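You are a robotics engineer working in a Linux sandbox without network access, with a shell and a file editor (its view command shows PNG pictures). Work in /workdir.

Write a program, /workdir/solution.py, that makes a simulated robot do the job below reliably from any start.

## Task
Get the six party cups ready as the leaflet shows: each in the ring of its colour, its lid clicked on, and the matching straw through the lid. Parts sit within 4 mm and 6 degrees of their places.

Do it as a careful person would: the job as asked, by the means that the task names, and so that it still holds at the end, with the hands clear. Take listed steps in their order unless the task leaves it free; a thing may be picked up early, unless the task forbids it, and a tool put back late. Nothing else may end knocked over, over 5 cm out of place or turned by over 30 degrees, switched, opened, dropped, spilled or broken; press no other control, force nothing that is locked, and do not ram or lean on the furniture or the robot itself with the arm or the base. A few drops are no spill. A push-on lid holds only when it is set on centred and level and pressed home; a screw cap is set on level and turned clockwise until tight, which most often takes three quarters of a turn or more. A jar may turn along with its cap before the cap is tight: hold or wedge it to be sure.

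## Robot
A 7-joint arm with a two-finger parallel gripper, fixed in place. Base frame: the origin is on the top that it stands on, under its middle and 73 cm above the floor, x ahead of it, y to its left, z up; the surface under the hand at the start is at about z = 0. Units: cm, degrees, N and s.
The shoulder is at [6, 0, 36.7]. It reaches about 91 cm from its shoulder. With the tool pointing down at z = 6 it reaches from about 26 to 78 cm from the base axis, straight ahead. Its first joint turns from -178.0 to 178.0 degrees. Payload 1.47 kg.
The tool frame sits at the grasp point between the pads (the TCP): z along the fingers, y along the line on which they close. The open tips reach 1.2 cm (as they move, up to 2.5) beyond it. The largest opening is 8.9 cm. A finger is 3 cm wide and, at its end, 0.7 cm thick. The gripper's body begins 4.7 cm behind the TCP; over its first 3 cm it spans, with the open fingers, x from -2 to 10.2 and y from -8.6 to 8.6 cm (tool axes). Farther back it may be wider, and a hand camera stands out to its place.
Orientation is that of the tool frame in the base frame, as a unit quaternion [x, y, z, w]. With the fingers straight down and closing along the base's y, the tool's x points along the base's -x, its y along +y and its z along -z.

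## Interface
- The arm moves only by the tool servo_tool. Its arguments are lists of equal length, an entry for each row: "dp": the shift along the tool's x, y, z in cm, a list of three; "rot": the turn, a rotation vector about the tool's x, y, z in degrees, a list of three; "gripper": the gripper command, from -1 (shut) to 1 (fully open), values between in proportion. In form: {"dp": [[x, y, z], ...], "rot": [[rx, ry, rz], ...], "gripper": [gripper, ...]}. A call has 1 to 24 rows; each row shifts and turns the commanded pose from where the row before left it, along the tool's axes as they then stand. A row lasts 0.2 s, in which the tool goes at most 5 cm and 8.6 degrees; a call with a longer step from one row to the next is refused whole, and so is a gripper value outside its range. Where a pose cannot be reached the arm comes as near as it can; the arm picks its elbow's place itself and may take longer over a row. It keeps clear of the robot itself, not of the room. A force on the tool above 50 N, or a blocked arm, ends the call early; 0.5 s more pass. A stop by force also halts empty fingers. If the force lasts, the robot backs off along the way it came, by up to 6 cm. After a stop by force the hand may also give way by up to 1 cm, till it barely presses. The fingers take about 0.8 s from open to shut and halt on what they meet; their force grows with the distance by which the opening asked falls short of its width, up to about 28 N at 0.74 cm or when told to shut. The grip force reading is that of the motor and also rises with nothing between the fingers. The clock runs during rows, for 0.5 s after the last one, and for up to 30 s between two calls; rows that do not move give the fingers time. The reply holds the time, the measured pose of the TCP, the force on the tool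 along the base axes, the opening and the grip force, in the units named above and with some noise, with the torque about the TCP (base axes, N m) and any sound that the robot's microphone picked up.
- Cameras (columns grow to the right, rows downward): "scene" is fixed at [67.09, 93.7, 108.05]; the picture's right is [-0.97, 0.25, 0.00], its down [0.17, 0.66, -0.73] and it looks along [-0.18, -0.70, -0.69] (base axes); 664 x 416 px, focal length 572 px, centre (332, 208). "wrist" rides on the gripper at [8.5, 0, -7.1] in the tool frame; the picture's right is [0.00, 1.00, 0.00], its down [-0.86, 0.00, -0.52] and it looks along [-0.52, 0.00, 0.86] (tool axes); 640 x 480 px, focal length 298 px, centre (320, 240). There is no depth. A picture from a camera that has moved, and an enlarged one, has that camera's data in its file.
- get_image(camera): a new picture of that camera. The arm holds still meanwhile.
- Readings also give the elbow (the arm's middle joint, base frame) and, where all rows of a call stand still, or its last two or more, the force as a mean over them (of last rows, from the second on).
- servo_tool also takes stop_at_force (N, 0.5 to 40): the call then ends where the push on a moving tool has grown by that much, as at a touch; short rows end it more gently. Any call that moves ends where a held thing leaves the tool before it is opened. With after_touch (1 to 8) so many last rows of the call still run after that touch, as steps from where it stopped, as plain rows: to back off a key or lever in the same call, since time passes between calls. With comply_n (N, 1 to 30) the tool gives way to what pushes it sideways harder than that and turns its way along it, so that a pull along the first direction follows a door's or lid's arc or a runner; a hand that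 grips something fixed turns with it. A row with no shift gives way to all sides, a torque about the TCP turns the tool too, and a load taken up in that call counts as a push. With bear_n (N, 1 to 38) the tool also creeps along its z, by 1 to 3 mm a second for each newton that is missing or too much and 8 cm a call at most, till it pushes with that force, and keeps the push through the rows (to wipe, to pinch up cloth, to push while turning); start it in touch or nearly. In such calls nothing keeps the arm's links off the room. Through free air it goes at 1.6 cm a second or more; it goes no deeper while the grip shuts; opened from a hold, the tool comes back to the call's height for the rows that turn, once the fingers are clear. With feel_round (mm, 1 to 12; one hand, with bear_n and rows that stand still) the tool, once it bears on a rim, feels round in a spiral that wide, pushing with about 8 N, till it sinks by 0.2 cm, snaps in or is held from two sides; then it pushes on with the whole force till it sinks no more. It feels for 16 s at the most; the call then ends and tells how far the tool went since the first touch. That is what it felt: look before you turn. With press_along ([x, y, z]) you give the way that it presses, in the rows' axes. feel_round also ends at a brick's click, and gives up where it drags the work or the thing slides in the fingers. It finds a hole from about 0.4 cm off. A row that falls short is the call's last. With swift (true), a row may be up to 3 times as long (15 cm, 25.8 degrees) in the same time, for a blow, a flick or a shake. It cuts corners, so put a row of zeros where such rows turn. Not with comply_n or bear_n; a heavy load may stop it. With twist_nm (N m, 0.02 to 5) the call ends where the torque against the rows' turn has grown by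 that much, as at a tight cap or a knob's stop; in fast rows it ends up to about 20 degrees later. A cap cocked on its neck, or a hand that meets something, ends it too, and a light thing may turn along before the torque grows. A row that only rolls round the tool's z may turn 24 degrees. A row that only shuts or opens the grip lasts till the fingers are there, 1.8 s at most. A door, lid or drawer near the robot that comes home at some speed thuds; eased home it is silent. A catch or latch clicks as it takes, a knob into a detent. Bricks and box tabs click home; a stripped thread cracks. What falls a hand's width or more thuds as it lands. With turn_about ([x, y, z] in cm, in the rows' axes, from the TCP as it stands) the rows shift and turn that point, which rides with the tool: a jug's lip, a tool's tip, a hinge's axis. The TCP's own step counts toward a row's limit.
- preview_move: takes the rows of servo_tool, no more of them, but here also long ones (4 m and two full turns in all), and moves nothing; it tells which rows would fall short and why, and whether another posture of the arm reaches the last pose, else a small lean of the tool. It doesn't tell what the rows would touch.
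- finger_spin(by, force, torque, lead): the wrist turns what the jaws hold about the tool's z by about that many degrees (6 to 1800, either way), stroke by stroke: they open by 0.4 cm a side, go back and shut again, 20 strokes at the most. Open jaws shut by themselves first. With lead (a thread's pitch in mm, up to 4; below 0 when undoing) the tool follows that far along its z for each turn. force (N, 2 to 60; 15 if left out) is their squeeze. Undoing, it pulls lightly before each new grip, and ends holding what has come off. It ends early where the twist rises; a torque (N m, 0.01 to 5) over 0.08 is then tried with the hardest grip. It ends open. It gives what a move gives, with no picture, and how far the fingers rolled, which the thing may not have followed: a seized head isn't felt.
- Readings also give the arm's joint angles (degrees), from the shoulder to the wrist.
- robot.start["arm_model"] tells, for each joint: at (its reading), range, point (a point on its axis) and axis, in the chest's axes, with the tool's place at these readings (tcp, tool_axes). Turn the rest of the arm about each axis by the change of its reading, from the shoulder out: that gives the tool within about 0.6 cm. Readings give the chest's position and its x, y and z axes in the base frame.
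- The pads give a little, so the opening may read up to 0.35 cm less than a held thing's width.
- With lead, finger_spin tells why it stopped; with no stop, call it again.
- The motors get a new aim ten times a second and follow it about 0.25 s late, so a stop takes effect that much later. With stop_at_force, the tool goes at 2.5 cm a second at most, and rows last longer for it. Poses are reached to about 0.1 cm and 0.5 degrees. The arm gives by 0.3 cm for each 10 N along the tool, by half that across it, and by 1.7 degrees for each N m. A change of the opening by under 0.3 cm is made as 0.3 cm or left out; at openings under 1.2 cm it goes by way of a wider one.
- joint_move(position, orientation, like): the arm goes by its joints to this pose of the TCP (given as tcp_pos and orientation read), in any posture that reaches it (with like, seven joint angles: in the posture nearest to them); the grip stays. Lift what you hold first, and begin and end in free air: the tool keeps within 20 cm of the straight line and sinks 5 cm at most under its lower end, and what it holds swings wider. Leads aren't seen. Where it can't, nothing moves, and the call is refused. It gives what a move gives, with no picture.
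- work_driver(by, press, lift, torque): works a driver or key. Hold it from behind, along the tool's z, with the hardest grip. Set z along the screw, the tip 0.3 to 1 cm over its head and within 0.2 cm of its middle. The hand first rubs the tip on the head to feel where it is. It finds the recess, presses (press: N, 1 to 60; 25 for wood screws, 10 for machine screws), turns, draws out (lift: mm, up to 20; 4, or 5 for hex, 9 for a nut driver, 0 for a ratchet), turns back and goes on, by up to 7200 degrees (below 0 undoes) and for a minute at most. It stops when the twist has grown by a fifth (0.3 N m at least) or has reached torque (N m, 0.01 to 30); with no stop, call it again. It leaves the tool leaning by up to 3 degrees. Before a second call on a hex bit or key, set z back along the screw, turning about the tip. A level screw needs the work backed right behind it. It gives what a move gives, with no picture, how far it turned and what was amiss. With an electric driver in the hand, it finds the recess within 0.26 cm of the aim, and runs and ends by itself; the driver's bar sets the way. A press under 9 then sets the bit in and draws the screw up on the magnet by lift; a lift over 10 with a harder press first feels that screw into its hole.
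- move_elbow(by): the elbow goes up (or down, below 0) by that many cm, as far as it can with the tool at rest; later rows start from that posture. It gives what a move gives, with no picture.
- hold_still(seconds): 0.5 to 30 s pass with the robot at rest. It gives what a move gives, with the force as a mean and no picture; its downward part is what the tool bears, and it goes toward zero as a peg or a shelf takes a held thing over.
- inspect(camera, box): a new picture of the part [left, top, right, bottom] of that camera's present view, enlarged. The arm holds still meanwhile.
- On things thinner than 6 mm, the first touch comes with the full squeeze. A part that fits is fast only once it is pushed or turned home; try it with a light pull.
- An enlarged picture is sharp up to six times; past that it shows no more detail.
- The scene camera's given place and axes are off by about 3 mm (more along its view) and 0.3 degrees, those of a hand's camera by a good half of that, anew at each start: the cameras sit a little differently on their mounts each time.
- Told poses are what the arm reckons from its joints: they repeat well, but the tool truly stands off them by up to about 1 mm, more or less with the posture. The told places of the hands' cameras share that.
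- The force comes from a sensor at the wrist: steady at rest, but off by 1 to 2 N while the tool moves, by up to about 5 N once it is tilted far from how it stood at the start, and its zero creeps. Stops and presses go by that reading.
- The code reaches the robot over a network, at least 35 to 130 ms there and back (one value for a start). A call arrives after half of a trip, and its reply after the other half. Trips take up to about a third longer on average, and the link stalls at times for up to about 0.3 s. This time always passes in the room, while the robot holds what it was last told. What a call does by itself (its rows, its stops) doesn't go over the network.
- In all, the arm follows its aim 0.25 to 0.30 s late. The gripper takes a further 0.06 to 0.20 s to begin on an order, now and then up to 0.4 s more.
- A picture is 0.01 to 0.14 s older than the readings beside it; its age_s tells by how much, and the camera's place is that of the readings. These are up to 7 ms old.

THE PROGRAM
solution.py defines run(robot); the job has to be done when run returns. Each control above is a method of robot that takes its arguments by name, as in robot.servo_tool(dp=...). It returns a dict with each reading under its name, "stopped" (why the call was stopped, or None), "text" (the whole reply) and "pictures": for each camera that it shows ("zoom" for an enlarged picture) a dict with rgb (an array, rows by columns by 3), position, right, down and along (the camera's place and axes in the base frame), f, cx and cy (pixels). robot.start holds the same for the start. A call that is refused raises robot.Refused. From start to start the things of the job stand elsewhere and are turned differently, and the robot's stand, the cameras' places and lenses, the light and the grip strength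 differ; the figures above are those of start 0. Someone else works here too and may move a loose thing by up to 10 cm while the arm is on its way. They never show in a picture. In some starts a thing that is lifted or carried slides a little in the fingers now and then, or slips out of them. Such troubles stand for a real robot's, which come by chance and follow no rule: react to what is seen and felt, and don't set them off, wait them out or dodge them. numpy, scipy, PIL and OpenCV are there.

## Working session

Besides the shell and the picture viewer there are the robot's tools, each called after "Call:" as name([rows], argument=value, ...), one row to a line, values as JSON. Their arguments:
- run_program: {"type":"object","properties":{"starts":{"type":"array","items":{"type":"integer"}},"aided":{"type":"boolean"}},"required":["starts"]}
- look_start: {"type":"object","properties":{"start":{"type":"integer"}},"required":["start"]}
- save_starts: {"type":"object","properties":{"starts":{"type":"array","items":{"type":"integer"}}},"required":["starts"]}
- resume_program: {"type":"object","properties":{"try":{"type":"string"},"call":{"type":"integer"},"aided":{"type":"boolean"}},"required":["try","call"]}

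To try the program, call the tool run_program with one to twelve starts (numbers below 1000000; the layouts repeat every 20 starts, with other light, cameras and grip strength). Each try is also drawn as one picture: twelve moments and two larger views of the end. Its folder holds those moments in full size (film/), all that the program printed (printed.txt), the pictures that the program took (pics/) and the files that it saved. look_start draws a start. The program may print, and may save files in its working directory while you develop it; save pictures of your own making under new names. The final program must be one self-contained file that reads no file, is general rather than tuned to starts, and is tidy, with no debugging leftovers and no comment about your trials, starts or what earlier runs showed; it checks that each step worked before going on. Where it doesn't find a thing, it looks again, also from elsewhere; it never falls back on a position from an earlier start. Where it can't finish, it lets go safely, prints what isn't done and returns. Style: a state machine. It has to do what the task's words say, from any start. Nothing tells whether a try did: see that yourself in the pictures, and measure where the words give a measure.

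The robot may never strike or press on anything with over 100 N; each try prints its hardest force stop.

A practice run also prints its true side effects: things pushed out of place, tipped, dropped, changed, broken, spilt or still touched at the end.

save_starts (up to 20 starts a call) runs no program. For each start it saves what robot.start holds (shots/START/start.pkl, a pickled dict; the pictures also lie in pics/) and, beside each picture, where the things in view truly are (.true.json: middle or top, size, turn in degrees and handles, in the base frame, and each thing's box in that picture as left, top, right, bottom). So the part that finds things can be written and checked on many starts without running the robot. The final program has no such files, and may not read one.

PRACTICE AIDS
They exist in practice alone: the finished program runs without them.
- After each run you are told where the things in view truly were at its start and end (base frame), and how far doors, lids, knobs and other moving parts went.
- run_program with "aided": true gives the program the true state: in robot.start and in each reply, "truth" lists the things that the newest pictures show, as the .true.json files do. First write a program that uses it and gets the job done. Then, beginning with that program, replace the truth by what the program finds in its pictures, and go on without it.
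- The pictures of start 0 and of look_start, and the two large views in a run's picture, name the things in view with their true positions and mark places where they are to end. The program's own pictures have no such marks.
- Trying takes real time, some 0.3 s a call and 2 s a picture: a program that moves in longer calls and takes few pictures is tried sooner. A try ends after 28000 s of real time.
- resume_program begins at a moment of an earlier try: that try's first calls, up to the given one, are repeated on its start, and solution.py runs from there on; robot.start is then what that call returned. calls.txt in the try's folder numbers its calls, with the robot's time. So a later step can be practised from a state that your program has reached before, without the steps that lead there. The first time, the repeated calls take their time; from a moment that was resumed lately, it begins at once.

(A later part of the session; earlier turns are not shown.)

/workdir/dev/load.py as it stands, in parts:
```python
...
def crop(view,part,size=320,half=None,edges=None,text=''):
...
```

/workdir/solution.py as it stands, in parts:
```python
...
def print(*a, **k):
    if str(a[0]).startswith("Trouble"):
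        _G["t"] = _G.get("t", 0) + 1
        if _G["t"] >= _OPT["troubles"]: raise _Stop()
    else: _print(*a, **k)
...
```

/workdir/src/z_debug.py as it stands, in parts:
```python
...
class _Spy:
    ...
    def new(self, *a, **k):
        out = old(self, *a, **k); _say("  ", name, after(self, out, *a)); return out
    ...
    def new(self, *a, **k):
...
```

```bash
cd /workdir && cat build.sh && ./build.sh final && wc solution.py && python3 -m pyflakes solution.py; grep -n -i "debug\|trial\|truth\|hook\|open(" solution.py | head -20
```

```text
#!/bin/bash
cd /workdir
if [ "$1" = final ]; then cat src/[a-h]_*.py > solution.py; else cat src/[a-h]_*.py src/z_debug.py > solution.py; fi
python3 -m py_compile solution.py && wc -l solution.py
2164 solution.py
  2164  12732 106451 solution.py
python3.13: No module named pyflakes
```

```bash
cd /workdir && python3 - <<'E'
import ast,re
src=open('solution.py').read()
t=ast.parse(src)
names=set()
for n in ast.walk(t):
    if isinstance(n,(ast.FunctionDef,ast.ClassDef)): names.add(n.name)
for n in t.body:
    if isinstance(n,ast.Assign):
        for x in n.targets:
            for y in ast.walk(x):
                if isinstance(y,ast.Name): names.add(y.id)
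    if isinstance(n,(ast.Import,ast.ImportFrom)):
        for a in n.names: names.add((a.asname or a.name).split('.')[0])
for n in sorted(names):
    c=len(re.findall(r'\b'+re.escape(n)+r'\b',src))
    if c<2: print('unused',n)
print(max(len(l) for l in src.splitlines()))
E
sed -n 1,80p solution.py; tail -40 solution.py
```

```text
unused __getitem__
144
"""Party cup set: six cups into their rings, six lids clicked on, six straws through the lids.

Things are found by fitting their known shapes to pictures of the wrist camera, whose mount is
calibrated on the carrier's rings. Grasps and routes are checked against a model of the hand, the
arm and all that was seen. A state machine takes the leaflet's steps in order and checks each one.
Units: cm, degrees, N; base frame unless said otherwise.
"""
from collections import Counter
from contextlib import suppress
from dataclasses import dataclass
from itertools import combinations, product

import cv2
import numpy as np
from scipy.optimize import linear_sum_assignment
from scipy.spatial.transform import Rotation

# The set. Heights of a part are measured from its foot along its axis.
KINDS = ("cup", "lid", "straw")
COLOURS = ("yellow", "orange", "red", "purple", "blue", "green")
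HUES = {"red": (-14, 11), "orange": (15, 33), "yellow": (40, 68),
        "green": (95, 170), "blue": (195, 235), "purple": (248, 305)}
SATURATION = {"red": 0.52, "orange": 0.62, "yellow": 0.53, "green": 0.33, "blue": 0.40, "purple": 0.30}
SLOTS = {"red": (-8.2, 4.2), "orange": (0.0, 4.2), "yellow": (8.2, 4.2),
         "green": (-8.2, -4.2), "blue": (0.0, -4.2), "purple": (8.2, -4.2)}
MAT_TOP = 0.6
CARRIER_HALF, CARRIER_TOP, CARRIER_FLOOR = (13.5, 8.8), 5.8, 2.2
RING_INNER, RING_OUTER = 2.65, 3.6
CUP_HEIGHT, CUP_RIM, CUP_FOOT, CUP_WALL = 8.5, 2.9, 2.26, 0.16
CUP_FLOOR, CUP_LYING = (2.19, 0.4), 86
LID_RADIUS, LID_DISC, LID_HEIGHT, HUB_RADIUS = 3.16, 0.945, 2.245, 1.4
LID_PROFILE = np.array([(3.0, 0.0), (LID_RADIUS, 0.0), (LID_RADIUS, 0.69), (3.045, LID_DISC), (HUB_RADIUS, LID_DISC),
                        (HUB_RADIUS, 2.14), (1.3, LID_HEIGHT), (0.675, LID_HEIGHT), (0.47, 2.04)])
LID_HOLLOW = ((2.92, 0.72), (0.44, 0.72))
STRAW_LENGTH, STRAW_RADIUS, STRAW_BORE = 15.0, 0.4, 0.33
RACK_TOP, RACK_PITCH = 4.1, 4.4
RIM_LEVEL, LID_RESTING, LID_SEATED, STRAW_SEATED = 10.7, 10.1, 9.97, 2.6
LEAFLET_WIDTH, LEAFLET_HEIGHT, LEAFLET_SLOPE = 42.0, 29.7, 60.0

# The robot.
SHOULDER = np.array([6.0, 0.0, 36.7])
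FULL_GAP, PALM = 8.9, -4.7
CAMERA_AT = np.array([8.5, 0.0, -7.1])
LINE_OF_SIGHT = np.array([-0.36, 0.0, 0.933])

# Handling: how much a slanted grasp is disliked, the slants at which a held straw's tip is in view, how
# far short of a grasp the hand stops to look, the openings tried on a straw, and the score of a part seen.
LEAN_PRICE = {"cup": 0.35, "lid": 0.9, "straw": 0.5}
STRAW_LEANS = (-50, 20)
STANDOFF = 7.5
PINCH_START, PINCHES = 1.4, (0.79, 0.78, 0.77, 0.76, 0.76, 0.75, 0.75, 0.74, 0.74, 0.74)
CONVINCING = {"cup": 0.35, "lid": 0.55, "straw": 0.4}

EX, EY, EZ = np.eye(3)
TOOL_DOWN = np.diag([1.0, -1.0, -1.0])


class Trouble(Exception):
    """A step that did not go as it should."""


# ---------------------------------------------------------------- geometry

def unit(v):
    v = np.asarray(v, float)
    return v / np.maximum(np.linalg.norm(v, axis=-1, keepdims=True), 1e-12)


def turn(rotvec):
    """Matrix of a rotation vector in degrees."""
    return Rotation.from_rotvec(np.asarray(rotvec, float), degrees=True).as_matrix()


def turn_of(matrix):
    return Rotation.from_matrix(matrix).as_rotvec(degrees=True)


def angle_between(a, b):
    return float(np.degrees(np.arccos(np.clip(unit(a) @ unit(b), -1, 1))))

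            return self.put_down
        self.check_hold(hand.look())
        return self.carry

    def put_down(self):
        """Leave the held part at a free place, to take it anew."""
        hand, held = self.hand, self.held
        if hand.empty():
            self.write_off()
        self.errand = True
        self.goal, self.yaw = self.planner.resting_place(held, self.scene.goal(held.kind, held.colour or COLOURS[0]))
        self.travel(self.pose_at(self.goal.foot[2] + STANDOFF))
        self.way_back = hand.pose
        if not hand.feel(self.pose_at(self.goal.foot[2] + 0.6), 5.0):
            hand.feel(self.pose_at(self.goal.foot[2] - (held.kind != "lid") * (MAT_TOP + 0.3)), 3.0, 0.12)
        self.scene.lose(held.carried_by(hand.pose))
        self.let_go()
        hand.glide(self.way_back)
        return self.choose

    def give_up(self):
        """Leave out the present step and those that build on it."""
        if not self.step:
            return self.finish()
        kind, colour = self.step
        self.steps = [step for step in self.steps if step[1] != colour or KINDS.index(step[0]) < KINDS.index(kind)]
        self.step = None
        return self.put_down if self.held else self.choose

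    def finish(self):
        with suppress(Trouble, self.robot.Refused):
            if self.held:
                self.put_down()
            self.travel(from_polar([SURVEY_RADIUS, bearing(self.hand.pose.p), SURVEY_HEIGHT, 0, 0, 0]))
        left = [f"{colour} {kind}" for kind in KINDS for colour in COLOURS if (kind, colour) not in self.scene.placed]
        print("Not done: " + ", ".join(left) + "." if left else "All six cups are ready.")


def run(robot):
    Job(robot).run()
```

Call:
run_program(starts=[276,277,278,279,280,281,282,283,284,285,286,287])

```text
start 276: the program ran to its end; ended at 936 s after 578 calls; force stops 0; side effects: none; picture: runs/040_start276/film.png
truly, at the start (base frame, cm): cup carrier middle [35.2, -10.4, 2.9], turned -139.0 degrees; party cup middle [43.6, 15.1, 4.9], turned 33.0 degrees; party straw middle [23.8, -38.4, 8.1], turned -135.0 degrees; party cup middle [55.8, 24.2, 4.9], turned 80.0 degrees; party straw middle [14.5, -47.7, 8.1], turned -135.0 degrees; party cup middle [66.3, 14.0, 4.9], turned 169.0 degrees; party straw middle [30.0, -32.2, 8.1], turned -135.0 degrees; party cup middle [53.1, 2.1, 4.9], turned -149.0 degrees; party straw middle [17.6, -44.6, 8.1], turned -135.0 degrees; party cup middle [64.7, 0.0, 4.9], turned -77.0 degrees; party straw middle [26.9, -35.3, 8.1], turned -135.0 degrees; party cup middle [73.4, 9.0, 4.9], turned 42.0 degrees; party straw middle [20.7, -41.5, 8.1], turned -135.0 degrees; cup lid middle [13.4, -17.8, 1.7], turned -135.0 degrees; cup lid middle [6.7, -24.4, 1.7], turned -135.0 degrees; cup lid middle [0.1, -31.0, 1.7], turned -135.0 degrees
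truly, at the end (base frame, cm): cup carrier middle [35.2, -10.4, 2.9], turned -139.0 degrees; party cup middle [44.1, -8.2, 6.5], turned 26.0 degrees; party straw middle [44.0, -8.2, 10.1], turned -36.0 degrees; party cup middle [38.0, -13.5, 6.5], turned 61.0 degrees; party straw middle [37.9, -13.5, 10.1], turned -50.0 degrees; party cup middle [31.6, -18.9, 6.5], turned 124.0 degrees; party straw middle [31.5, -18.9, 10.1], turned -66.0 degrees; party cup middle [38.5, -1.8, 6.5], turned -160.0 degrees; party straw middle [38.4, -1.8, 10.1], turned -63.0 degrees; party cup middle [32.5, -7.1, 6.5], turned -75.0 degrees; party straw middle [32.4, -7.1, 10.1], turned -89.0 degrees; party cup middle [26.2, -12.7, 6.5], turned -46.0 degrees; party straw middle [26.1, -12.7, 10.1], turned -36.0 degrees; cup lid middle [38.0, -13.5, 11.1], turned -90.0 degrees; cup lid middle [26.2, -12.7, 11.1], turned -88.0 degrees; cup lid middle [32.5, -7.1, 11.1], turned -48.0 degrees
Trouble: the fingers met something at the purple cup.
All six cups are ready.

start 277: the program ran to its end; ended at 1046 s after 679 calls; force stops 0; side effects: none; picture: runs/040_start277/film.png
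truly, at the start (base frame, cm): cup carrier middle [46.3, 0.1, 2.9], turned 126.0 degrees; party cup middle [64.6, 11.8, 4.9], turned 60.0 degrees; party straw middle [34.4, -28.1, 8.1], turned -136.0 degrees; party cup middle [72.1, 39.6, 4.6], turned -6.0 degrees; party straw middle [24.9, -37.3, 8.1], turned -136.0 degrees; party cup middle [55.1, 29.2, 4.9], turned 168.0 degrees; party straw middle [40.8, -22.0, 8.1], turned -136.0 degrees; party cup middle [56.2, 16.6, 4.9], turned 156.0 degrees; party straw middle [28.1, -34.2, 8.1], turned -136.0 degrees; party cup middle [81.4, 20.0, 4.9], turned 116.0 degrees; party straw middle [37.6, -25.1, 8.1], turned -136.0 degrees; party cup middle [71.6, 16.4, 4.9], turned 49.0 degrees; party straw middle [31.3, -31.2, 8.1], turned -136.0 degrees; cup lid middle [24.4, -7.3, 1.7], turned -136.0 degrees; cup lid middle [17.6, -13.8, 1.7], turned -136.0 degrees; cup lid middle [10.8, -20.3, 1.7], turned -136.0 degrees
truly, at the end (base frame, cm): cup carrier middle [46.4, 0.1, 2.9], turned 126.0 degrees; party cup middle [47.7, -9.0, 6.5], turned 30.0 degrees; party straw middle [47.7, -9.1, 10.1], turned -169.0 degrees; party cup middle [42.8, -2.3, 6.5], turned 59.0 degrees; party straw middle [42.8, -2.3, 10.1], turned -31.0 degrees; party cup middle [38.1, 4.4, 6.5], turned 148.0 degrees; party straw middle [38.1, 4.3, 10.1], turned 7.0 degrees; party cup middle [54.6, -4.1, 6.5], turned 126.0 degrees; party straw middle [54.5, -4.1, 10.1], turned -83.0 degrees; party cup middle [49.7, 2.6, 6.5], turned 17.0 degrees; party straw middle [49.6, 2.7, 10.1], turned -64.0 degrees; party cup middle [45.1, 9.2, 6.5], turned 165.0 degrees; party straw middle [45.1, 9.1, 10.1], turned -14.0 degrees; cup lid middle [38.1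, 4.4, 11.1], turned -99.0 degrees; cup lid middle [45.1, 9.2, 11.1], turned -86.0 degrees; cup lid middle [54.6, -4.1, 11.1], turned -77.0 degrees
Trouble: the yellow straw has left the fingers.
Trouble: the blue straw has left the fingers.
All six cups are ready.

start 278: the program ran to its end; ended at 1102 s after 682 calls; force stops 0; side effects: none; picture: runs/040_start278/film.png
truly, at the start (base frame, cm): cup carrier middle [28.0, -27.1, 2.9], turned -89.0 degrees; party cup middle [29.5, 6.2, 4.9], turned -115.0 degrees; party straw middle [43.8, -56.7, 8.1], turned -94.0 degrees; party cup middle [26.3, 18.6, 4.7], turned 69.0 degrees; party straw middle [42.8, -69.8, 8.1], turned -94.0 degrees; party cup middle [39.7, 16.0, 4.9], turned 33.0 degrees; party straw middle [44.4, -47.9, 8.1], turned -94.0 degrees; party cup middle [29.7, -8.0, 4.9], turned 19.0 degrees; party straw middle [43.1, -65.5, 8.1], turned -94.0 degrees; party cup middle [20.7, 5.7, 4.9], turned 109.0 degrees; party straw middle [44.1, -52.3, 8.1], turned -94.0 degrees; party cup middle [46.6, 2.0, 4.9], turned -124.0 degrees; party straw middle [43.5, -61.1, 8.1], turned -94.0 degrees; cup lid middle [22.4, -47.9, 1.7], turned -94.0 degrees; cup lid middle [21.7, -57.3, 1.7], turned -94.0 degrees; cup lid middle [21.0, -66.6, 1.7], turned -94.0 degrees
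truly, at the end (base frame, cm): cup carrier middle [28.0, -27.1, 2.9], turned -89.0 degrees; party cup middle [32.0, -18.7, 6.5], turned 170.0 degrees; party straw middle [31.9, -18.6, 10.1], turned -93.0 degrees; party cup middle [32.3, -26.9, 6.5], turned -31.0 degrees; party straw middle [32.4, -26.9, 10.1], turned 127.0 degrees; party cup middle [32.3, -35.0, 6.5], turned -173.0 degrees; party straw middle [32.3, -35.0, 10.1], turned -64.0 degrees; party cup middle [23.8, -18.9, 6.5], turned 20.0 degrees; party straw middle [23.8, -19.0, 10.1], turned 126.0 degrees; party cup middle [23.7, -27.0, 6.5], turned -38.0 degrees; party straw middle [23.6, -27.0, 10.1], turned -97.0 degrees; party cup middle [23.8, -35.3, 6.5], turned 104.0 degrees; party straw middle [23.8, -35.3, 10.1], turned -21.0 degrees; cup lid middle [32.3, -26.9, 11.1], turned -68.0 degrees; cup lid middle [23.8, -35.3, 11.1], turned -58.0 degrees; cup lid middle [23.7, -27.0, 11.1], turned 25.0 degrees
Trouble: the move was stopped: stopped in row 5: the held thing left the tool; the commanded pose is now the measured one.
Trouble: the yellow cup has left the fingers.
All six cups are ready.

start 279: the program ran to its end; ended at 1112 s after 714 calls; force stops 0; side effects: none; picture: runs/040_start279/film.png
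truly, at the start (base frame, cm): cup carrier middle [42.6, -1.8, 2.9], turned -134.0 degrees; party cup middle [53.9, 31.8, 4.6], turned -155.0 degrees; party straw middle [30.0, -31.0, 8.1], turned -140.0 degrees; party cup middle [67.2, 29.4, 4.9], turned -135.0 degrees; party straw middle [19.8, -39.4, 8.1], turned -140.0 degrees; party cup middle [62.7, 7.0, 4.9], turned -67.0 degrees; party straw middle [36.8, -25.4, 8.1], turned -140.0 degrees; party cup middle [56.0, 13.6, 4.9], turned -140.0 degrees; party straw middle [23.2, -36.6, 8.1], turned -140.0 degrees; party cup middle [79.0, 18.7, 4.9], turned 146.0 degrees; party straw middle [33.4, -28.2, 8.1], turned -140.0 degrees; party cup middle [72.5, 11.7, 4.9], turned 127.0 degrees; party straw middle [26.6, -33.8, 8.1], turned -140.0 degrees; cup lid middle [21.6, -9.4, 1.7], turned -140.0 degrees; cup lid middle [14.3, -15.4, 1.7], turned -140.0 degrees; cup lid middle [7.1, -21.4, 1.7], turned -140.0 degrees
truly, at the end (base frame, cm): cup carrier middle [42.6, -1.8, 2.9], turned -134.0 degrees; party cup middle [51.2, 1.2, 6.5], turned 173.0 degrees; party straw middle [51.3, 1.2, 10.1], turned -21.0 degrees; party cup middle [45.6, -4.7, 6.5], turned -30.0 degrees; party straw middle [45.5, -4.7, 10.1], turned -28.0 degrees; party cup middle [39.9, -10.7, 6.5], turned -91.0 degrees; party straw middle [40.0, -10.7, 10.1], turned -169.0 degrees; party cup middle [45.4, 7.1, 6.5], turned -151.0 degrees; party straw middle [45.4, 7.1, 10.1], turned -62.0 degrees; party cup middle [39.5, 1.1, 6.5], turned 37.0 degrees; party straw middle [39.4, 1.0, 10.1], turned -88.0 degrees; party cup middle [33.8, -4.8, 6.5], turned -152.0 degrees; party straw middle [33.7, -4.8, 10.1], turned -34.0 degrees;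 cup lid middle [45.6, -4.7, 11.1], turned -26.0 degrees; cup lid middle [33.8, -4.8, 11.1], turned 21.0 degrees; cup lid middle [39.5, 1.1, 11.1], turned -63.0 degrees
Trouble: the move was stopped: stopped in row 4: the held thing left the tool; the commanded pose is now the measured one.
Trouble: the red cup has left the fingers.
Trouble: the move was stopped: stopped in row 12: the held thing left the tool; the commanded pose is now the measured one.
Trouble: the red cup has left the fingers.
Trouble: the red cup is not where it was.
Trouble: the move was stopped: stopped in row 3: the held thing left the tool; the commanded pose is now the measured one.
Trouble: the lid has left the fingers.
Trouble: the move was stopped: stopped in row 9: the held thing left the tool; the commanded pose is now the measured one.
Trouble: the lid has left the fingers.
All six cups are ready.

start 280: the program ran to its end; ended at 940 s after 596 calls; force stops 0; side effects: none; picture: runs/040_start280/film.png
truly, at the start (base frame, cm): cup carrier middle [37.7, -2.4, 2.9], turned 148.0 degrees; party cup middle [50.6, 10.5, 4.9], turned -115.0 degrees; party straw middle [26.4, -34.2, 8.1], turned -138.0 degrees; party cup middle [52.1, 30.2, 4.6], turned 2.0 degrees; party straw middle [16.5, -43.0, 8.1], turned -138.0 degrees; party cup middle [73.8, 10.2, 4.9], turned 5.0 degrees; party straw middle [33.0, -28.4, 8.1], turned -138.0 degrees; party cup middle [42.8, 21.3, 4.6], turned -49.0 degrees; party straw middle [19.8, -40.1, 8.1], turned -138.0 degrees; party cup middle [73.0, 24.9, 4.6], turned 8.0 degrees; party straw middle [29.7, -31.3, 8.1], turned -138.0 degrees; party cup middle [67.5, 1.9, 4.9], turned 37.0 degrees; party straw middle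 [23.1, -37.2, 8.1], turned -138.0 degrees; cup lid middle [17.1, -13.0, 1.7], turned -138.0 degrees; cup lid middle [10.1, -19.3, 1.7], turned -138.0 degrees; cup lid middle [3.1, -25.5, 1.7], turned -138.0 degrees
truly, at the end (base frame, cm): cup carrier middle [37.7, -2.4, 2.9], turned 148.0 degrees; party cup middle [42.4, -10.4, 6.5], turned -151.0 degrees; party straw middle [42.3, -10.4, 10.1], turned -51.0 degrees; party cup middle [35.6, -6.0, 6.5], turned -46.0 degrees; party straw middle [35.5, -6.0, 10.1], turned -42.0 degrees; party cup middle [28.5, -1.8, 6.5], turned -116.0 degrees; party straw middle [28.4, -1.7, 10.1], turned -176.0 degrees; party cup middle [46.9, -3.3, 6.5], turned -66.0 degrees; party straw middle [47.0, -3.3, 10.1], turned -75.0 degrees; party cup middle [39.9, 1.1, 6.5], turned 95.0 degrees; party straw middle [39.9, 1.2, 10.1], turned -88.0 degrees; party cup middle [33.0, 5.5, 6.5], turned 90.0 degrees; party straw middle [33.0, 5.5, 10.1], turned -18.0 degrees; cup lid middle [28.5, -1.8, 11.1], turned -105.0 degrees; cup lid middle [33.0, 5.5, 11.1], turned -66.0 degrees; cup lid middle [39.9, 1.1, 11.1], turned -49.0 degrees
Trouble: the straw missed the hole.
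All six cups are ready.

start 281: the program ran to its end; ended at 1062 s after 668 calls; force stops 0; side effects: none; picture: runs/040_start281/film.png
truly, at the start (base frame, cm): cup carrier middle [44.6, -4.6, 2.9], turned -131.0 degrees; party cup middle [72.8, 10.7, 4.9], turned 152.0 degrees; party straw middle [30.9, -31.3, 8.1], turned -135.0 degrees; party cup middle [69.4, 29.5, 4.9], turned -82.0 degrees; party straw middle [21.6, -40.7, 8.1], turned -135.0 degrees; party cup middle [51.3, 20.5, 4.9], turned 45.0 degrees; party straw middle [37.1, -25.1, 8.1], turned -135.0 degrees; party cup middle [63.6, 19.8, 4.9], turned 89.0 degrees; party straw middle [24.7, -37.6, 8.1], turned -135.0 degrees; party cup middle [65.2, 2.7, 4.9], turned 29.0 degrees; party straw middle [34.0, -28.2, 8.1], turned -135.0 degrees; party cup middle [55.5, 30.7, 4.9], turned -77.0 degrees; party straw middle [27.8, -34.4, 8.1], turned -135.0 degrees; cup lid middle [20.4, -10.7, 1.7], turned -135.0 degrees; cup lid middle [13.8, -17.3, 1.7], turned -135.0 degrees; cup lid middle [7.1, -24.0, 1.7], turned -135.0 degrees
truly, at the end (base frame, cm): cup carrier middle [44.6, -4.6, 2.9], turned -131.0 degrees; party cup middle [53.2, -1.1, 6.5], turned 155.0 degrees; party straw middle [53.2, -1.2, 10.1], turned -31.0 degrees; party cup middle [47.7, -7.3, 6.5], turned -25.0 degrees; party straw middle [47.6, -7.3, 10.1], turned -22.0 degrees; party cup middle [42.4, -13.4, 6.5], turned -2.0 degrees; party straw middle [42.3, -13.5, 10.1], turned -140.0 degrees; party cup middle [46.9, 4.4, 6.5], turned 77.0 degrees; party straw middle [46.9, 4.4, 10.1], turned -59.0 degrees; party cup middle [41.4, -1.7, 6.5], turned 141.0 degrees; party straw middle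 [41.3, -1.7, 10.1], turned -92.0 degrees; party cup middle [36.1, -7.9, 6.5], turned -123.0 degrees; party straw middle [36.0, -7.9, 10.1], turned -36.0 degrees; cup lid middle [47.7, -7.3, 11.1], turned -117.0 degrees; cup lid middle [36.1, -7.9, 11.1], turned -81.0 degrees; cup lid middle [46.9, 4.4, 11.1], turned -49.0 degrees
Trouble: the move was stopped: stopped in row 6: the held thing left the tool; the commanded pose is now the measured one.
Trouble: the blue cup has left the fingers.
Trouble: the yellow straw has left the fingers.
All six cups are ready.

start 282: the program ran to its end; ended at 947 s after 616 calls; force stops 0; side effects: none; picture: runs/040_start282/film.png
truly, at the start (base frame, cm): cup carrier middle [30.2, -23.8, 2.9], turned 172.0 degrees; party cup middle [39.0, -2.5, 4.9], turned 119.0 degrees; party straw middle [40.5, -55.3, 8.1], turned -90.0 degrees; party cup middle [18.7, 4.1, 4.9], turned 166.0 degrees; party straw middle [40.5, -68.5, 8.1], turned -90.0 degrees; party cup middle [27.6, 5.0, 4.9], turned 2.0 degrees; party straw middle [40.5, -46.5, 8.1], turned -90.0 degrees; party cup middle [46.4, 8.5, 4.9], turned -81.0 degrees; party straw middle [40.5, -64.1, 8.1], turned -90.0 degrees; party cup middle [43.2, 19.2, 4.6], turned 92.0 degrees; party straw middle [40.5, -50.9, 8.1], turned -90.0 degrees; party cup middle [24.6, -7.5, 4.9], turned 2.0 degrees; party straw middle [40.5, -59.7, 8.1], turned -90.0 degrees; cup lid middle [18.5, -48.1, 1.7], turned -90.0 degrees; cup lid middle [18.5, -57.5, 1.7], turned -90.0 degrees; cup lid middle [18.5, -66.9, 1.7], turned -90.0 degrees
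truly, at the end (base frame, cm): cup carrier middle [30.3, -23.8, 2.9], turned 172.0 degrees; party cup middle [37.9, -29.0, 6.5], turned 88.0 degrees; party straw middle [37.8, -29.0, 10.1], turned -57.0 degrees; party cup middle [29.7, -27.9, 6.5], turned 120.0 degrees; party straw middle [29.8, -28.0, 10.1], turned 131.0 degrees; party cup middle [21.6, -26.9, 6.5], turned -75.0 degrees; party straw middle [21.6, -26.8, 10.1], turned -90.0 degrees; party cup middle [38.9, -20.8, 6.5], turned -139.0 degrees; party straw middle [38.9, -20.9, 10.1], turned -2.0 degrees; party cup middle [30.9, -19.6, 6.5], turned 22.0 degrees; party straw middle [30.8, -19.6, 10.1], turned -70.0 degrees; party cup middle [22.9, -18.4, 6.5], turned -54.0 degrees; party straw middle [22.9, -18.4, 10.1], turned 73.0 degrees; cup lid middle [21.6, -26.9, 11.1], turned -78.0 degrees; cup lid middle [22.9, -18.4, 11.1], turned 35.0 degrees; cup lid middle [38.9, -20.8, 11.1], turned -70.0 degrees
Trouble: the lid did not click.
All six cups are ready.

start 283: the program ran to its end; ended at 927 s after 595 calls; force stops 0; side effects: none; picture: runs/040_start283/film.png
truly, at the start (base frame, cm): cup carrier middle [37.6, -4.3, 2.9], turned -140.0 degrees; party cup middle [70.7, 9.0, 4.9], turned 164.0 degrees; party straw middle [25.9, -34.7, 8.1], turned -138.0 degrees; party cup middle [60.5, 3.2, 4.9], turned -92.0 degrees; party straw middle [16.1, -43.5, 8.1], turned -138.0 degrees; party cup middle [53.6, 32.0, 4.6], turned -139.0 degrees; party straw middle [32.5, -28.9, 8.1], turned -138.0 degrees; party cup middle [79.5, 17.5, 4.7], turned -12.0 degrees; party straw middle [19.4, -40.6, 8.1], turned -138.0 degrees; party cup middle [71.6, 23.4, 4.9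], turned 122.0 degrees; party straw middle [29.2, -31.8, 8.1], turned -138.0 degrees; party cup middle [60.5, 22.0, 4.9], turned -118.0 degrees; party straw middle [22.7, -37.7, 8.1], turned -138.0 degrees; cup lid middle [16.6, -13.5, 1.7], turned -138.0 degrees; cup lid middle [9.6, -19.8, 1.7], turned -138.0 degrees; cup lid middle [2.6, -26.1, 1.7], turned -138.0 degrees
truly, at the end (base frame, cm): cup carrier middle [37.6, -4.3, 2.9], turned -140.0 degrees; party cup middle [46.7, -2.1, 6.5], turned -138.0 degrees; party straw middle [46.6, -2.0, 10.1], turned -22.0 degrees; party cup middle [40.3, -7.5, 6.5], turned -86.0 degrees; party straw middle [40.4, -7.4, 10.1], turned -39.0 degrees; party cup middle [34.1, -12.8, 6.5], turned 164.0 degrees; party straw middle [34.2, -12.9, 10.1], turned -175.0 degrees; party cup middle [41.0, 4.3, 6.5], turned -124.0 degrees; party straw middle [41.0, 4.4, 10.1], turned -54.0 degrees; party cup middle [35.0, -1.2, 6.5], turned -30.0 degrees; party straw middle [35.1, -1.1, 10.1], turned -92.0 degrees; party cup middle [28.6, -6.5, 6.5], turned -153.0 degrees; party straw middle [28.7, -6.4, 10.1], turned -16.0 degrees; cup lid middle [40.3, -7.5, 11.1], turned -116.0 degrees; cup lid middle [28.6, -6.5, 11.1], turned -92.0 degrees; cup lid middle [35.0, -1.2, 11.1], turned -49.0 degrees
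Trouble: the green cup has moved.
All six cups are ready.

start 284: the program ran to its end; ended at 964 s after 611 calls; force stops 0; side effects: none; picture: runs/040_start284/film.png
truly, at the start (base frame, cm): cup carrier middle [27.5, 2.5, 2.9], turned -94.0 degrees; party cup middle [16.1, 45.7, 4.7], turned 156.0 degrees; party straw middle [38.1, -24.8, 8.1], turned -89.0 degrees; party cup middle [31.2, 45.1, 4.9], turned -157.0 degrees; party straw middle [38.2, -38.0, 8.1], turned -89.0 degrees; party cup middle [15.9, 34.3, 4.6], turned -11.0 degrees; party straw middle [38.0, -16.0, 8.1], turned -89.0 degrees; party cup middle [16.1, 25.7, 4.7], turned -103.0 degrees; party straw middle [38.2, -33.6, 8.1], turned -89.0 degrees; party cup middle [42.2, 43.0, 4.9], turned 7.0 degrees; party straw middle [38.0, -20.4, 8.1], turned -89.0 degrees; party cup middle [29.0, 33.7, 4.9], turned -149.0 degrees; party straw middle [38.1, -29.2, 8.1], turned -89.0 degrees; cup lid middle [16.0, -17.8, 1.7], turned -89.0 degrees; cup lid middle [16.1, -27.2, 1.7], turned -89.0 degrees; cup lid middle [16.2, -36.6, 1.7], turned -89.0 degrees
truly, at the end (base frame, cm): cup carrier middle [27.5, 2.5, 2.9], turned -94.0 degrees; party cup middle [32.1, 10.5, 6.5], turned 135.0 degrees; party straw middle [32.0, 10.5, 10.1], turned 6.0 degrees; party cup middle [31.8, 2.4, 6.5], turned -160.0 degrees; party straw middle [31.8, 2.3, 10.1], turned -8.0 degrees; party cup middle [31.2, -6.0, 6.5], turned -97.0 degrees; party straw middle [31.2, -6.0, 10.1], turned -44.0 degrees; party cup middle [23.9, 11.0, 6.5], turned -129.0 degrees; party straw middle [23.9, 11.0, 10.1], turned -13.0 degrees; party cup middle [23.4, 2.8, 6.5], turned -5.0 degrees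; party straw middle [23.4, 2.8, 10.1], turned -51.0 degrees; party cup middle [22.8, -5.4, 6.5], turned 122.0 degrees; party straw middle [22.8, -5.4, 10.1], turned -18.0 degrees; cup lid middle [31.8, 2.4, 11.1], turned -30.0 degrees; cup lid middle [22.8, -5.4, 11.1], turned -44.0 degrees; cup lid middle [23.4, 2.8, 11.1], turned 11.0 degrees
All six cups are ready.

start 285: the program ran to its end; ended at 1071 s after 692 calls; force stops 0; side effects: none; picture: runs/040_start285/film.png
truly, at the start (base frame, cm): cup carrier middle [35.4, -9.9, 2.9], turned -135.0 degrees; party cup middle [67.4, -0.9, 4.6], turned -102.0 degrees; party straw middle [23.8, -38.4, 8.1], turned -135.0 degrees; party cup middle [53.6, 0.2, 4.9], turned 21.0 degrees; party straw middle [14.5, -47.7, 8.1], turned -135.0 degrees; party cup middle [45.7, 23.6, 4.6], turned 135.0 degrees; party straw middle [30.0, -32.2, 8.1], turned -135.0 degrees; party cup middle [60.5, 10.1, 4.9], turned 125.0 degrees; party straw middle [17.6, -44.6, 8.1], turned -135.0 degrees; party cup middle [71.8, 9.4, 4.9], turned 27.0 degrees; party straw middle [26.9, -35.3, 8.1], turned -135.0 degrees; party cup middle [49.1, 12.9, 4.9], turned -140.0 degrees; party straw middle [20.7, -41.5, 8.1], turned -135.0 degrees; cup lid middle [13.4, -17.8, 1.7], turned -135.0 degrees; cup lid middle [6.7, -24.4, 1.7], turned -135.0 degrees; cup lid middle [0.1, -31.0, 1.7], turned -135.0 degrees
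truly, at the end (base frame, cm): cup carrier middle [35.4, -9.9, 2.9], turned -135.0 degrees; party cup middle [43.9, -7.0, 6.5], turned -178.0 degrees; party straw middle [44.0, -7.0, 10.1], turned -35.0 degrees; party cup middle [38.4, -12.9, 6.5], turned 32.0 degrees; party straw middle [38.4, -12.8, 10.1], turned -55.0 degrees; party cup middle [32.5, -18.6, 6.5], turned 71.0 degrees; party straw middle [32.4, -18.6, 10.1], turned -61.0 degrees; party cup middle [38.1, -1.1, 6.5], turned 119.0 degrees; party straw middle [38.2, -1.0, 10.1], turned -62.0 degrees; party cup middle [32.3, -6.9, 6.5], turned -70.0 degrees; party straw middle [32.2, -6.9, 10.1], turned -97.0 degrees; party cup middle [26.6, -12.8, 6.5], turned 172.0 degrees; party straw middle [26.7, -12.8, 10.1], turned -40.0 degrees; cup lid middle [38.4, -12.9, 11.1], turned -101.0 degrees; cup lid middle [26.6, -12.8, 11.1], turned -76.0 degrees; cup lid middle [32.3, -6.9, 11.1], turned -46.0 degrees
Trouble: the purple straw has left the fingers.
All six cups are ready.

start 286: the program ran to its end; ended at 916 s after 576 calls; force stops 0; side effects: none; picture: runs/040_start286/film.png
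truly, at the start (base frame, cm): cup carrier middle [50.6, -2.6, 2.9], turned -129.0 degrees; party cup middle [76.4, 8.1, 4.6], turned -22.0 degrees; party straw middle [33.2, -28.1, 8.1], turned -139.0 degrees; party cup middle [73.9, 34.7, 4.9], turned -156.0 degrees; party straw middle [23.3, -36.9, 8.1], turned -139.0 degrees; party cup middle [51.1, 25.3, 4.9], turned -40.0 degrees; party straw middle [39.8, -22.3, 8.1], turned -139.0 degrees; party cup middle [58.3, 32.9, 4.9], turned -120.0 degrees; party straw middle [26.6, -34.0, 8.1], turned -139.0 degrees; party cup middle [82.0, 26.6, 4.9], turned -113.0 degrees; party straw middle [36.5, -25.2, 8.1], turned -139.0 degrees; party cup middle [58.2, 19.4, 4.9], turned -168.0 degrees; party straw middle [29.9, -31.1, 8.1], turned -139.0 degrees; cup lid middle [24.0, -6.9, 1.7], turned -139.0 degrees; cup lid middle [17.0, -13.1, 1.7], turned -139.0 degrees; cup lid middle [9.9, -19.3, 1.7], turned -139.0 degrees
truly, at the end (base frame, cm): cup carrier middle [50.6, -2.6, 2.9], turned -129.0 degrees; party cup middle [58.8, 1.2, 6.5], turned 71.0 degrees; party straw middle [58.9, 1.2, 10.1], turned -157.0 degrees; party cup middle [53.8, -5.2, 6.5], turned 96.0 degrees; party straw middle [53.7, -5.2, 10.1], turned -36.0 degrees; party cup middle [48.7, -11.7, 6.5], turned -67.0 degrees; party straw middle [48.7, -11.7, 10.1], turned -166.0 degrees; party cup middle [52.3, 6.5, 6.5], turned -141.0 degrees; party straw middle [52.2, 6.4, 10.1], turned -72.0 degrees; party cup middle [47.2, 0.1, 6.5], turned 152.0 degrees; party straw middle [47.1, 0.0, 10.1], turned -96.0 degrees; party cup middle [42.1, -6.4, 6.5], turned 164.0 degrees; party straw middle [42.2, -6.4, 10.1], turned -31.0 degrees;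 cup lid middle [53.8, -5.2, 11.1], turned -106.0 degrees; cup lid middle [42.1, -6.4, 11.1], turned -126.0 degrees; cup lid middle [52.3, 6.5, 11.1], turned -60.0 degrees
All six cups are ready.

start 287: the program ran to its end; ended at 904 s after 594 calls; force stops 0; side effects: none; picture: runs/040_start287/film.png
truly, at the start (base frame, cm): cup carrier middle [42.2, 1.2, 2.9], turned -29.0 degrees; party cup middle [48.8, 26.8, 4.6], turned -145.0 degrees; party straw middle [34.1, -26.8, 8.1], turned -135.0 degrees; party cup middle [82.1, 26.2, 4.9], turned -120.0 degrees; party straw middle [24.7, -36.1, 8.1], turned -135.0 degrees; party cup middle [68.5, 17.7, 4.9], turned 47.0 degrees; party straw middle [40.3, -20.6, 8.1], turned -135.0 degrees; party cup middle [71.6, 35.6, 4.9], turned -18.0 degrees; party straw middle [27.8, -33.0, 8.1], turned -135.0 degrees; party cup middle [59.0, 34.4, 4.9], turned -4.0 degrees; party straw middle [37.2, -23.7, 8.1], turned -135.0 degrees; party cup middle [55.9, 16.8, 4.9], turned -99.0 degrees; party straw middle [30.9, -29.9, 8.1], turned -135.0 degrees; cup lid middle [23.7, -6.1, 1.7], turned -135.0 degrees; cup lid middle [17.0, -12.7, 1.7], turned -135.0 degrees; cup lid middle [10.3, -19.4, 1.7], turned -135.0 degrees
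truly, at the end (base frame, cm): cup carrier middle [42.3, 1.2, 2.9], turned -29.0 degrees; party cup middle [37.2, 8.7, 6.5], turned -176.0 degrees; party straw middle [37.2, 8.7, 10.1], turned -162.0 degrees; party cup middle [44.2, 4.8, 6.5], turned 167.0 degrees; party straw middle [44.1, 4.8, 10.1], turned -21.0 degrees; party cup middle [51.5, 0.8, 6.5], turned 34.0 degrees; party straw middle [51.6, 0.8, 10.1], turned -149.0 degrees; party cup middle [32.9, 1.5, 6.5], turned 62.0 degrees; party straw middle [32.9, 1.6, 10.1], turned -71.0 degrees; party cup middle [40.1, -2.6, 6.5], turned -22.0 degrees; party straw middle [40.0, -2.6, 10.1], turned -100.0 degrees; party cup middle [47.4, -6.5, 6.5], turned -98.0 degrees; party straw middle [47.3, -6.5, 10.1], turned -41.0 degrees; cup lid middle [44.2, 4.8, 11.1], turned -68.0 degrees; cup lid middle [37.2, 8.7, 11.1], turned -91.0 degrees; cup lid middle [40.1, -2.6, 11.1], turned -72.0 degrees
All six cups are ready.
```

```bash
cd /workdir && ls runs/040_start276 runs/040_start276/film | head -40; cat runs/040_start279/printed.txt; python3 - <<'E'
from PIL import Image
im=Image.open('runs/040_start276/film.png'); print(im.size)
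E
```

```text
runs/040_start276:
calls.txt
film
film.png
pics
printed.txt
solution.py

runs/040_start276/film:
00_0s.png
01_41s.png
02_87s.png
03_113s.png
04_157s.png
05_226s.png
06_313s.png
07_435s.png
08_600s.png
09_705s.png
10_828s.png
11_936s.png
Trouble: the move was stopped: stopped in row 4: the held thing left the tool; the commanded pose is now the measured one.
Trouble: the red cup has left the fingers.
Trouble: the move was stopped: stopped in row 12: the held thing left the tool; the commanded pose is now the measured one.
Trouble: the red cup has left the fingers.
Trouble: the red cup is not where it was.
Trouble: the move was stopped: stopped in row 3: the held thing left the tool; the commanded pose is now the measured one.
Trouble: the lid has left the fingers.
Trouble: the move was stopped: stopped in row 9: the held thing left the tool; the commanded pose is now the measured one.
Trouble: the lid has left the fingers.
All six cups are ready.
(1280, 1000)
```

View /workdir/runs/040_start279/film.png

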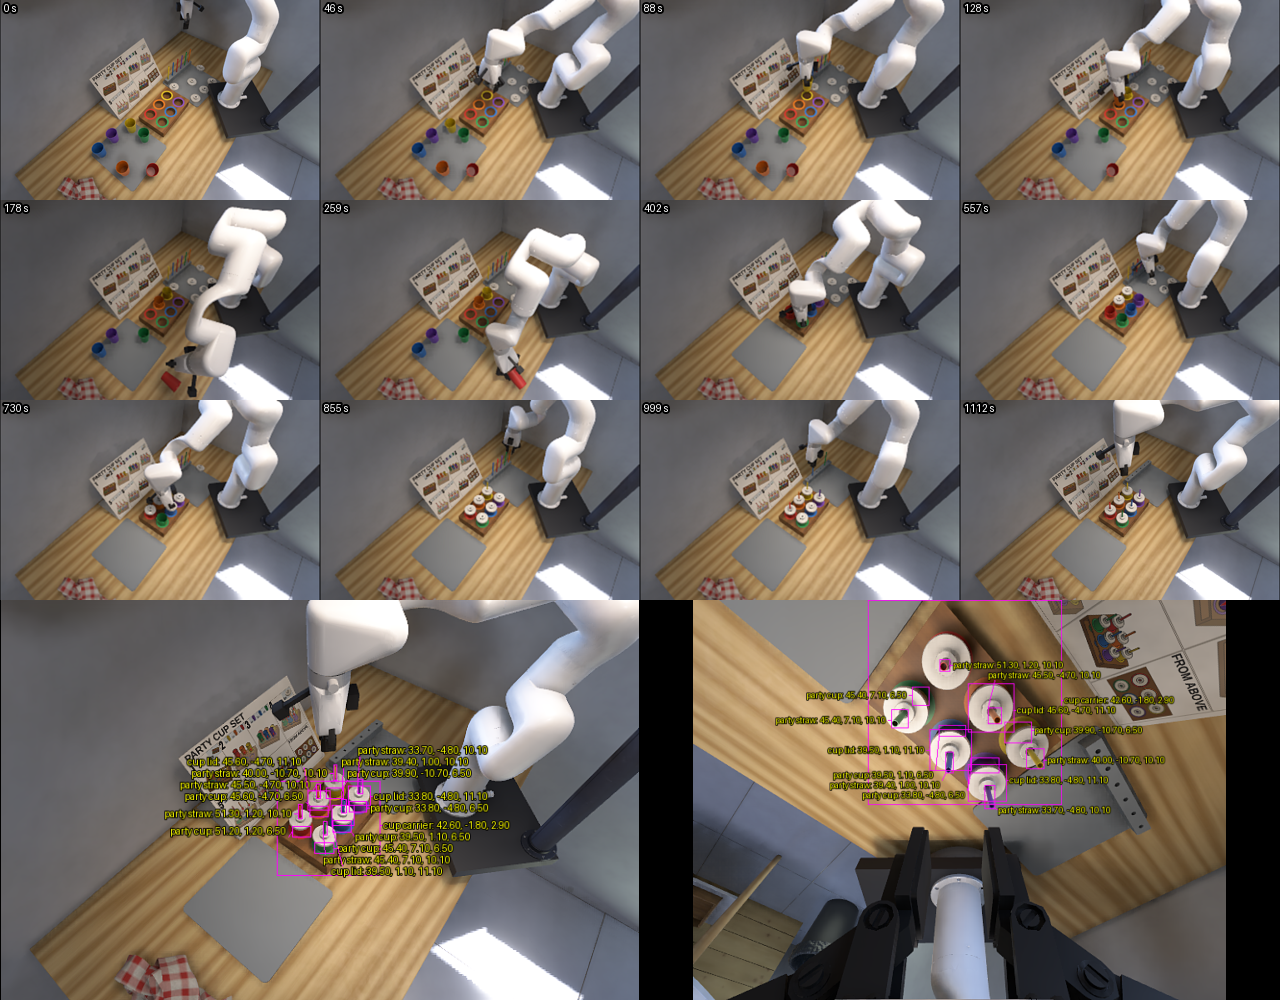

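```bash
cd /workdir && cat > dev/t70.py <<'E'
import numpy as np
D={
276:((35.2,-10.4,-139),[(44.1,-8.2,44.0,-8.2),(38.0,-13.5,37.9,-13.5),(31.6,-18.9,31.5,-18.9),(38.5,-1.8,38.4,-1.8),(32.5,-7.1,32.4,-7.1),(26.2,-12.7,26.1,-12.7)]),
277:((46.4,0.1,126),[(47.7,-9.0,47.7,-9.1),(42.8,-2.3,42.8,-2.3),(38.1,4.4,38.1,4.3),(54.6,-4.1,54.5,-4.1),(49.7,2.6,49.6,2.7),(45.1,9.2,45.1,9.1)]),
278:((28.0,-27.1,-89),[(32.0,-18.7,31.9,-18.6),(32.3,-26.9,32.4,-26.9),(32.3,-35.0,32.3,-35.0),(23.8,-18.9,23.8,-19.0),(23.7,-27.0,23.6,-27.0),(23.8,-35.3,23.8,-35.3)]),
279:((42.6,-1.8,-134),[(51.2,1.2,51.3,1.2),(45.6,-4.7,45.5,-4.7),(39.9,-10.7,40.0,-10.7),(45.4,7.1,45.4,7.1),(39.5,1.1,39.4,1.0),(33.8,-4.8,33.7,-4.8)]),
280:((37.7,-2.4,148),[(42.4,-10.4,42.3,-10.4),(35.6,-6.0,35.5,-6.0),(28.5,-1.8,28.4,-1.7),(46.9,-3.3,47.0,-3.3),(39.9,1.1,39.9,1.2),(33.0,5.5,33.0,5.5)]),
281:((44.6,-4.6,-131),[(53.2,-1.1,53.2,-1.2),(47.7,-7.3,47.6,-7.3),(42.4,-13.4,42.3,-13.5),(46.9,4.4,46.9,4.4),(41.4,-1.7,41.3,-1.7),(36.1,-7.9,36.0,-7.9)]),
282:((30.3,-23.8,172),[(37.9,-29.0,37.8,-29.0),(29.7,-27.9,29.8,-28.0),(21.6,-26.9,21.6,-26.8),(38.9,-20.8,38.9,-20.9),(30.9,-19.6,30.8,-19.6),(22.9,-18.4,22.9,-18.4)]),
283:((37.6,-4.3,-140),[(46.7,-2.1,46.6,-2.0),(40.3,-7.5,40.4,-7.4),(34.1,-12.8,34.2,-12.9),(41.0,4.3,41.0,4.4),(35.0,-1.2,35.1,-1.1),(28.6,-6.5,28.7,-6.4)]),
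284:((27.5,2.5,-94),[(32.1,10.5,32.0,10.5),(31.8,2.4,31.8,2.3),(31.2,-6.0,31.2,-6.0),(23.9,11.0,23.9,11.0),(23.4,2.8,23.4,2.8),(22.8,-5.4,22.8,-5.4)]),
285:((35.4,-9.9,-135),[(43.9,-7.0,44.0,-7.0),(38.4,-12.9,38.4,-12.8),(32.5,-18.6,32.4,-18.6),(38.1,-1.1,38.2,-1.0),(32.3,-6.9,32.2,-6.9),(26.6,-12.8,26.7,-12.8)]),
286:((50.6,-2.6,-129),[(58.8,1.2,58.9,1.2),(53.8,-5.2,53.7,-5.2),(48.7,-11.7,48.7,-11.7),(52.3,6.5,52.2,6.4),(47.2,0.1,47.1,0.0),(42.1,-6.4,42.2,-6.4)]),
287:((42.3,1.2,-29),[(37.2,8.7,37.2,8.7),(44.2,4.8,44.1,4.8),(51.5,0.8,51.6,0.8),(32.9,1.5,32.9,1.6),(40.1,-2.6,40.0,-2.6),(47.4,-6.5,47.3,-6.5)]),
}
S=np.array([(-8.2,4.2),(0,4.2),(8.2,4.2),(-8.2,-4.2),(0,-4.2),(8.2,-4.2)])
for k,((x,y,a),P) in D.items():
    a=np.radians(a);R=np.array([[np.cos(a),-np.sin(a)],[np.sin(a),np.cos(a)]])
    G=S@R.T+(x,y);P=np.array(P)
    print(k,'cup',np.round(np.linalg.norm(P[:,:2]-G,axis=1),2),'straw-ring',np.round(np.linalg.norm(P[:,2:]-G,axis=1).max(),2),'straw-cup',np.round(np.linalg.norm(P[:,2:]-P[:,:2],axis=1).max(),2))
E
python3 dev/t70.py; ls runs/040_start276/pics | tail -4
python3 - <<'E'
from PIL import Image
import glob
W=Image.new('RGB',(4*400,3*300))
for i,s in enumerate(range(276,288)):
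    f=sorted(glob.glob(f'/workdir/runs/040_start{s}/film/11_*.png'))[0]
    im=Image.open(f'/workdir/runs/040_start{s}/film.png').crop((693,600,1226,1000)).resize((400,300),Image.LANCZOS)
    W.paste(im,(i%4*400,i//4*300))
W.save('/workdir/view/ends.png')
print(Image.open(f).size)
E
```

```text
276 cup [0.05 0.08 0.17 0.14 0.14 0.11] straw-ring 0.27 straw-cup 0.1
277 cup [0.12 0.21 0.16 0.04 0.1  0.12] straw-ring 0.24 straw-cup 0.14
278 cup [0.14 0.16 0.23 0.16 0.2  0.16] straw-ring 0.28 straw-cup 0.14
279 cup [0.12 0.03 0.09 0.15 0.08 0.08] straw-ring 0.21 straw-cup 0.14
280 cup [0.1  0.13 0.18 0.12 0.07 0.03] straw-ring 0.17 straw-cup 0.14
281 cup [0.08 0.09 0.14 0.11 0.15 0.14] straw-ring 0.19 straw-cup 0.14
282 cup [0.12 0.06 0.08 0.11 0.04 0.17] straw-ring 0.17 straw-cup 0.14
283 cup [0.19 0.02 0.08 0.21 0.15 0.15] straw-ring 0.28 straw-cup 0.14
284 cup [0.2  0.22 0.09 0.03 0.09 0.06] straw-ring 0.29 straw-cup 0.1
285 cup [0.28 0.04 0.1  0.13 0.13 0.08] straw-ring 0.23 straw-cup 0.14
286 cup [0.24 0.08 0.08 0.21 0.15 0.1 ] straw-ring 0.3 straw-cup 0.14
287 cup [0.15 0.15 0.1  0.19 0.21 0.06] straw-ring 0.29 straw-cup 0.1
625_wrist.json
625_wrist.png
629_wrist.json
629_wrist.png
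(640, 400)
```

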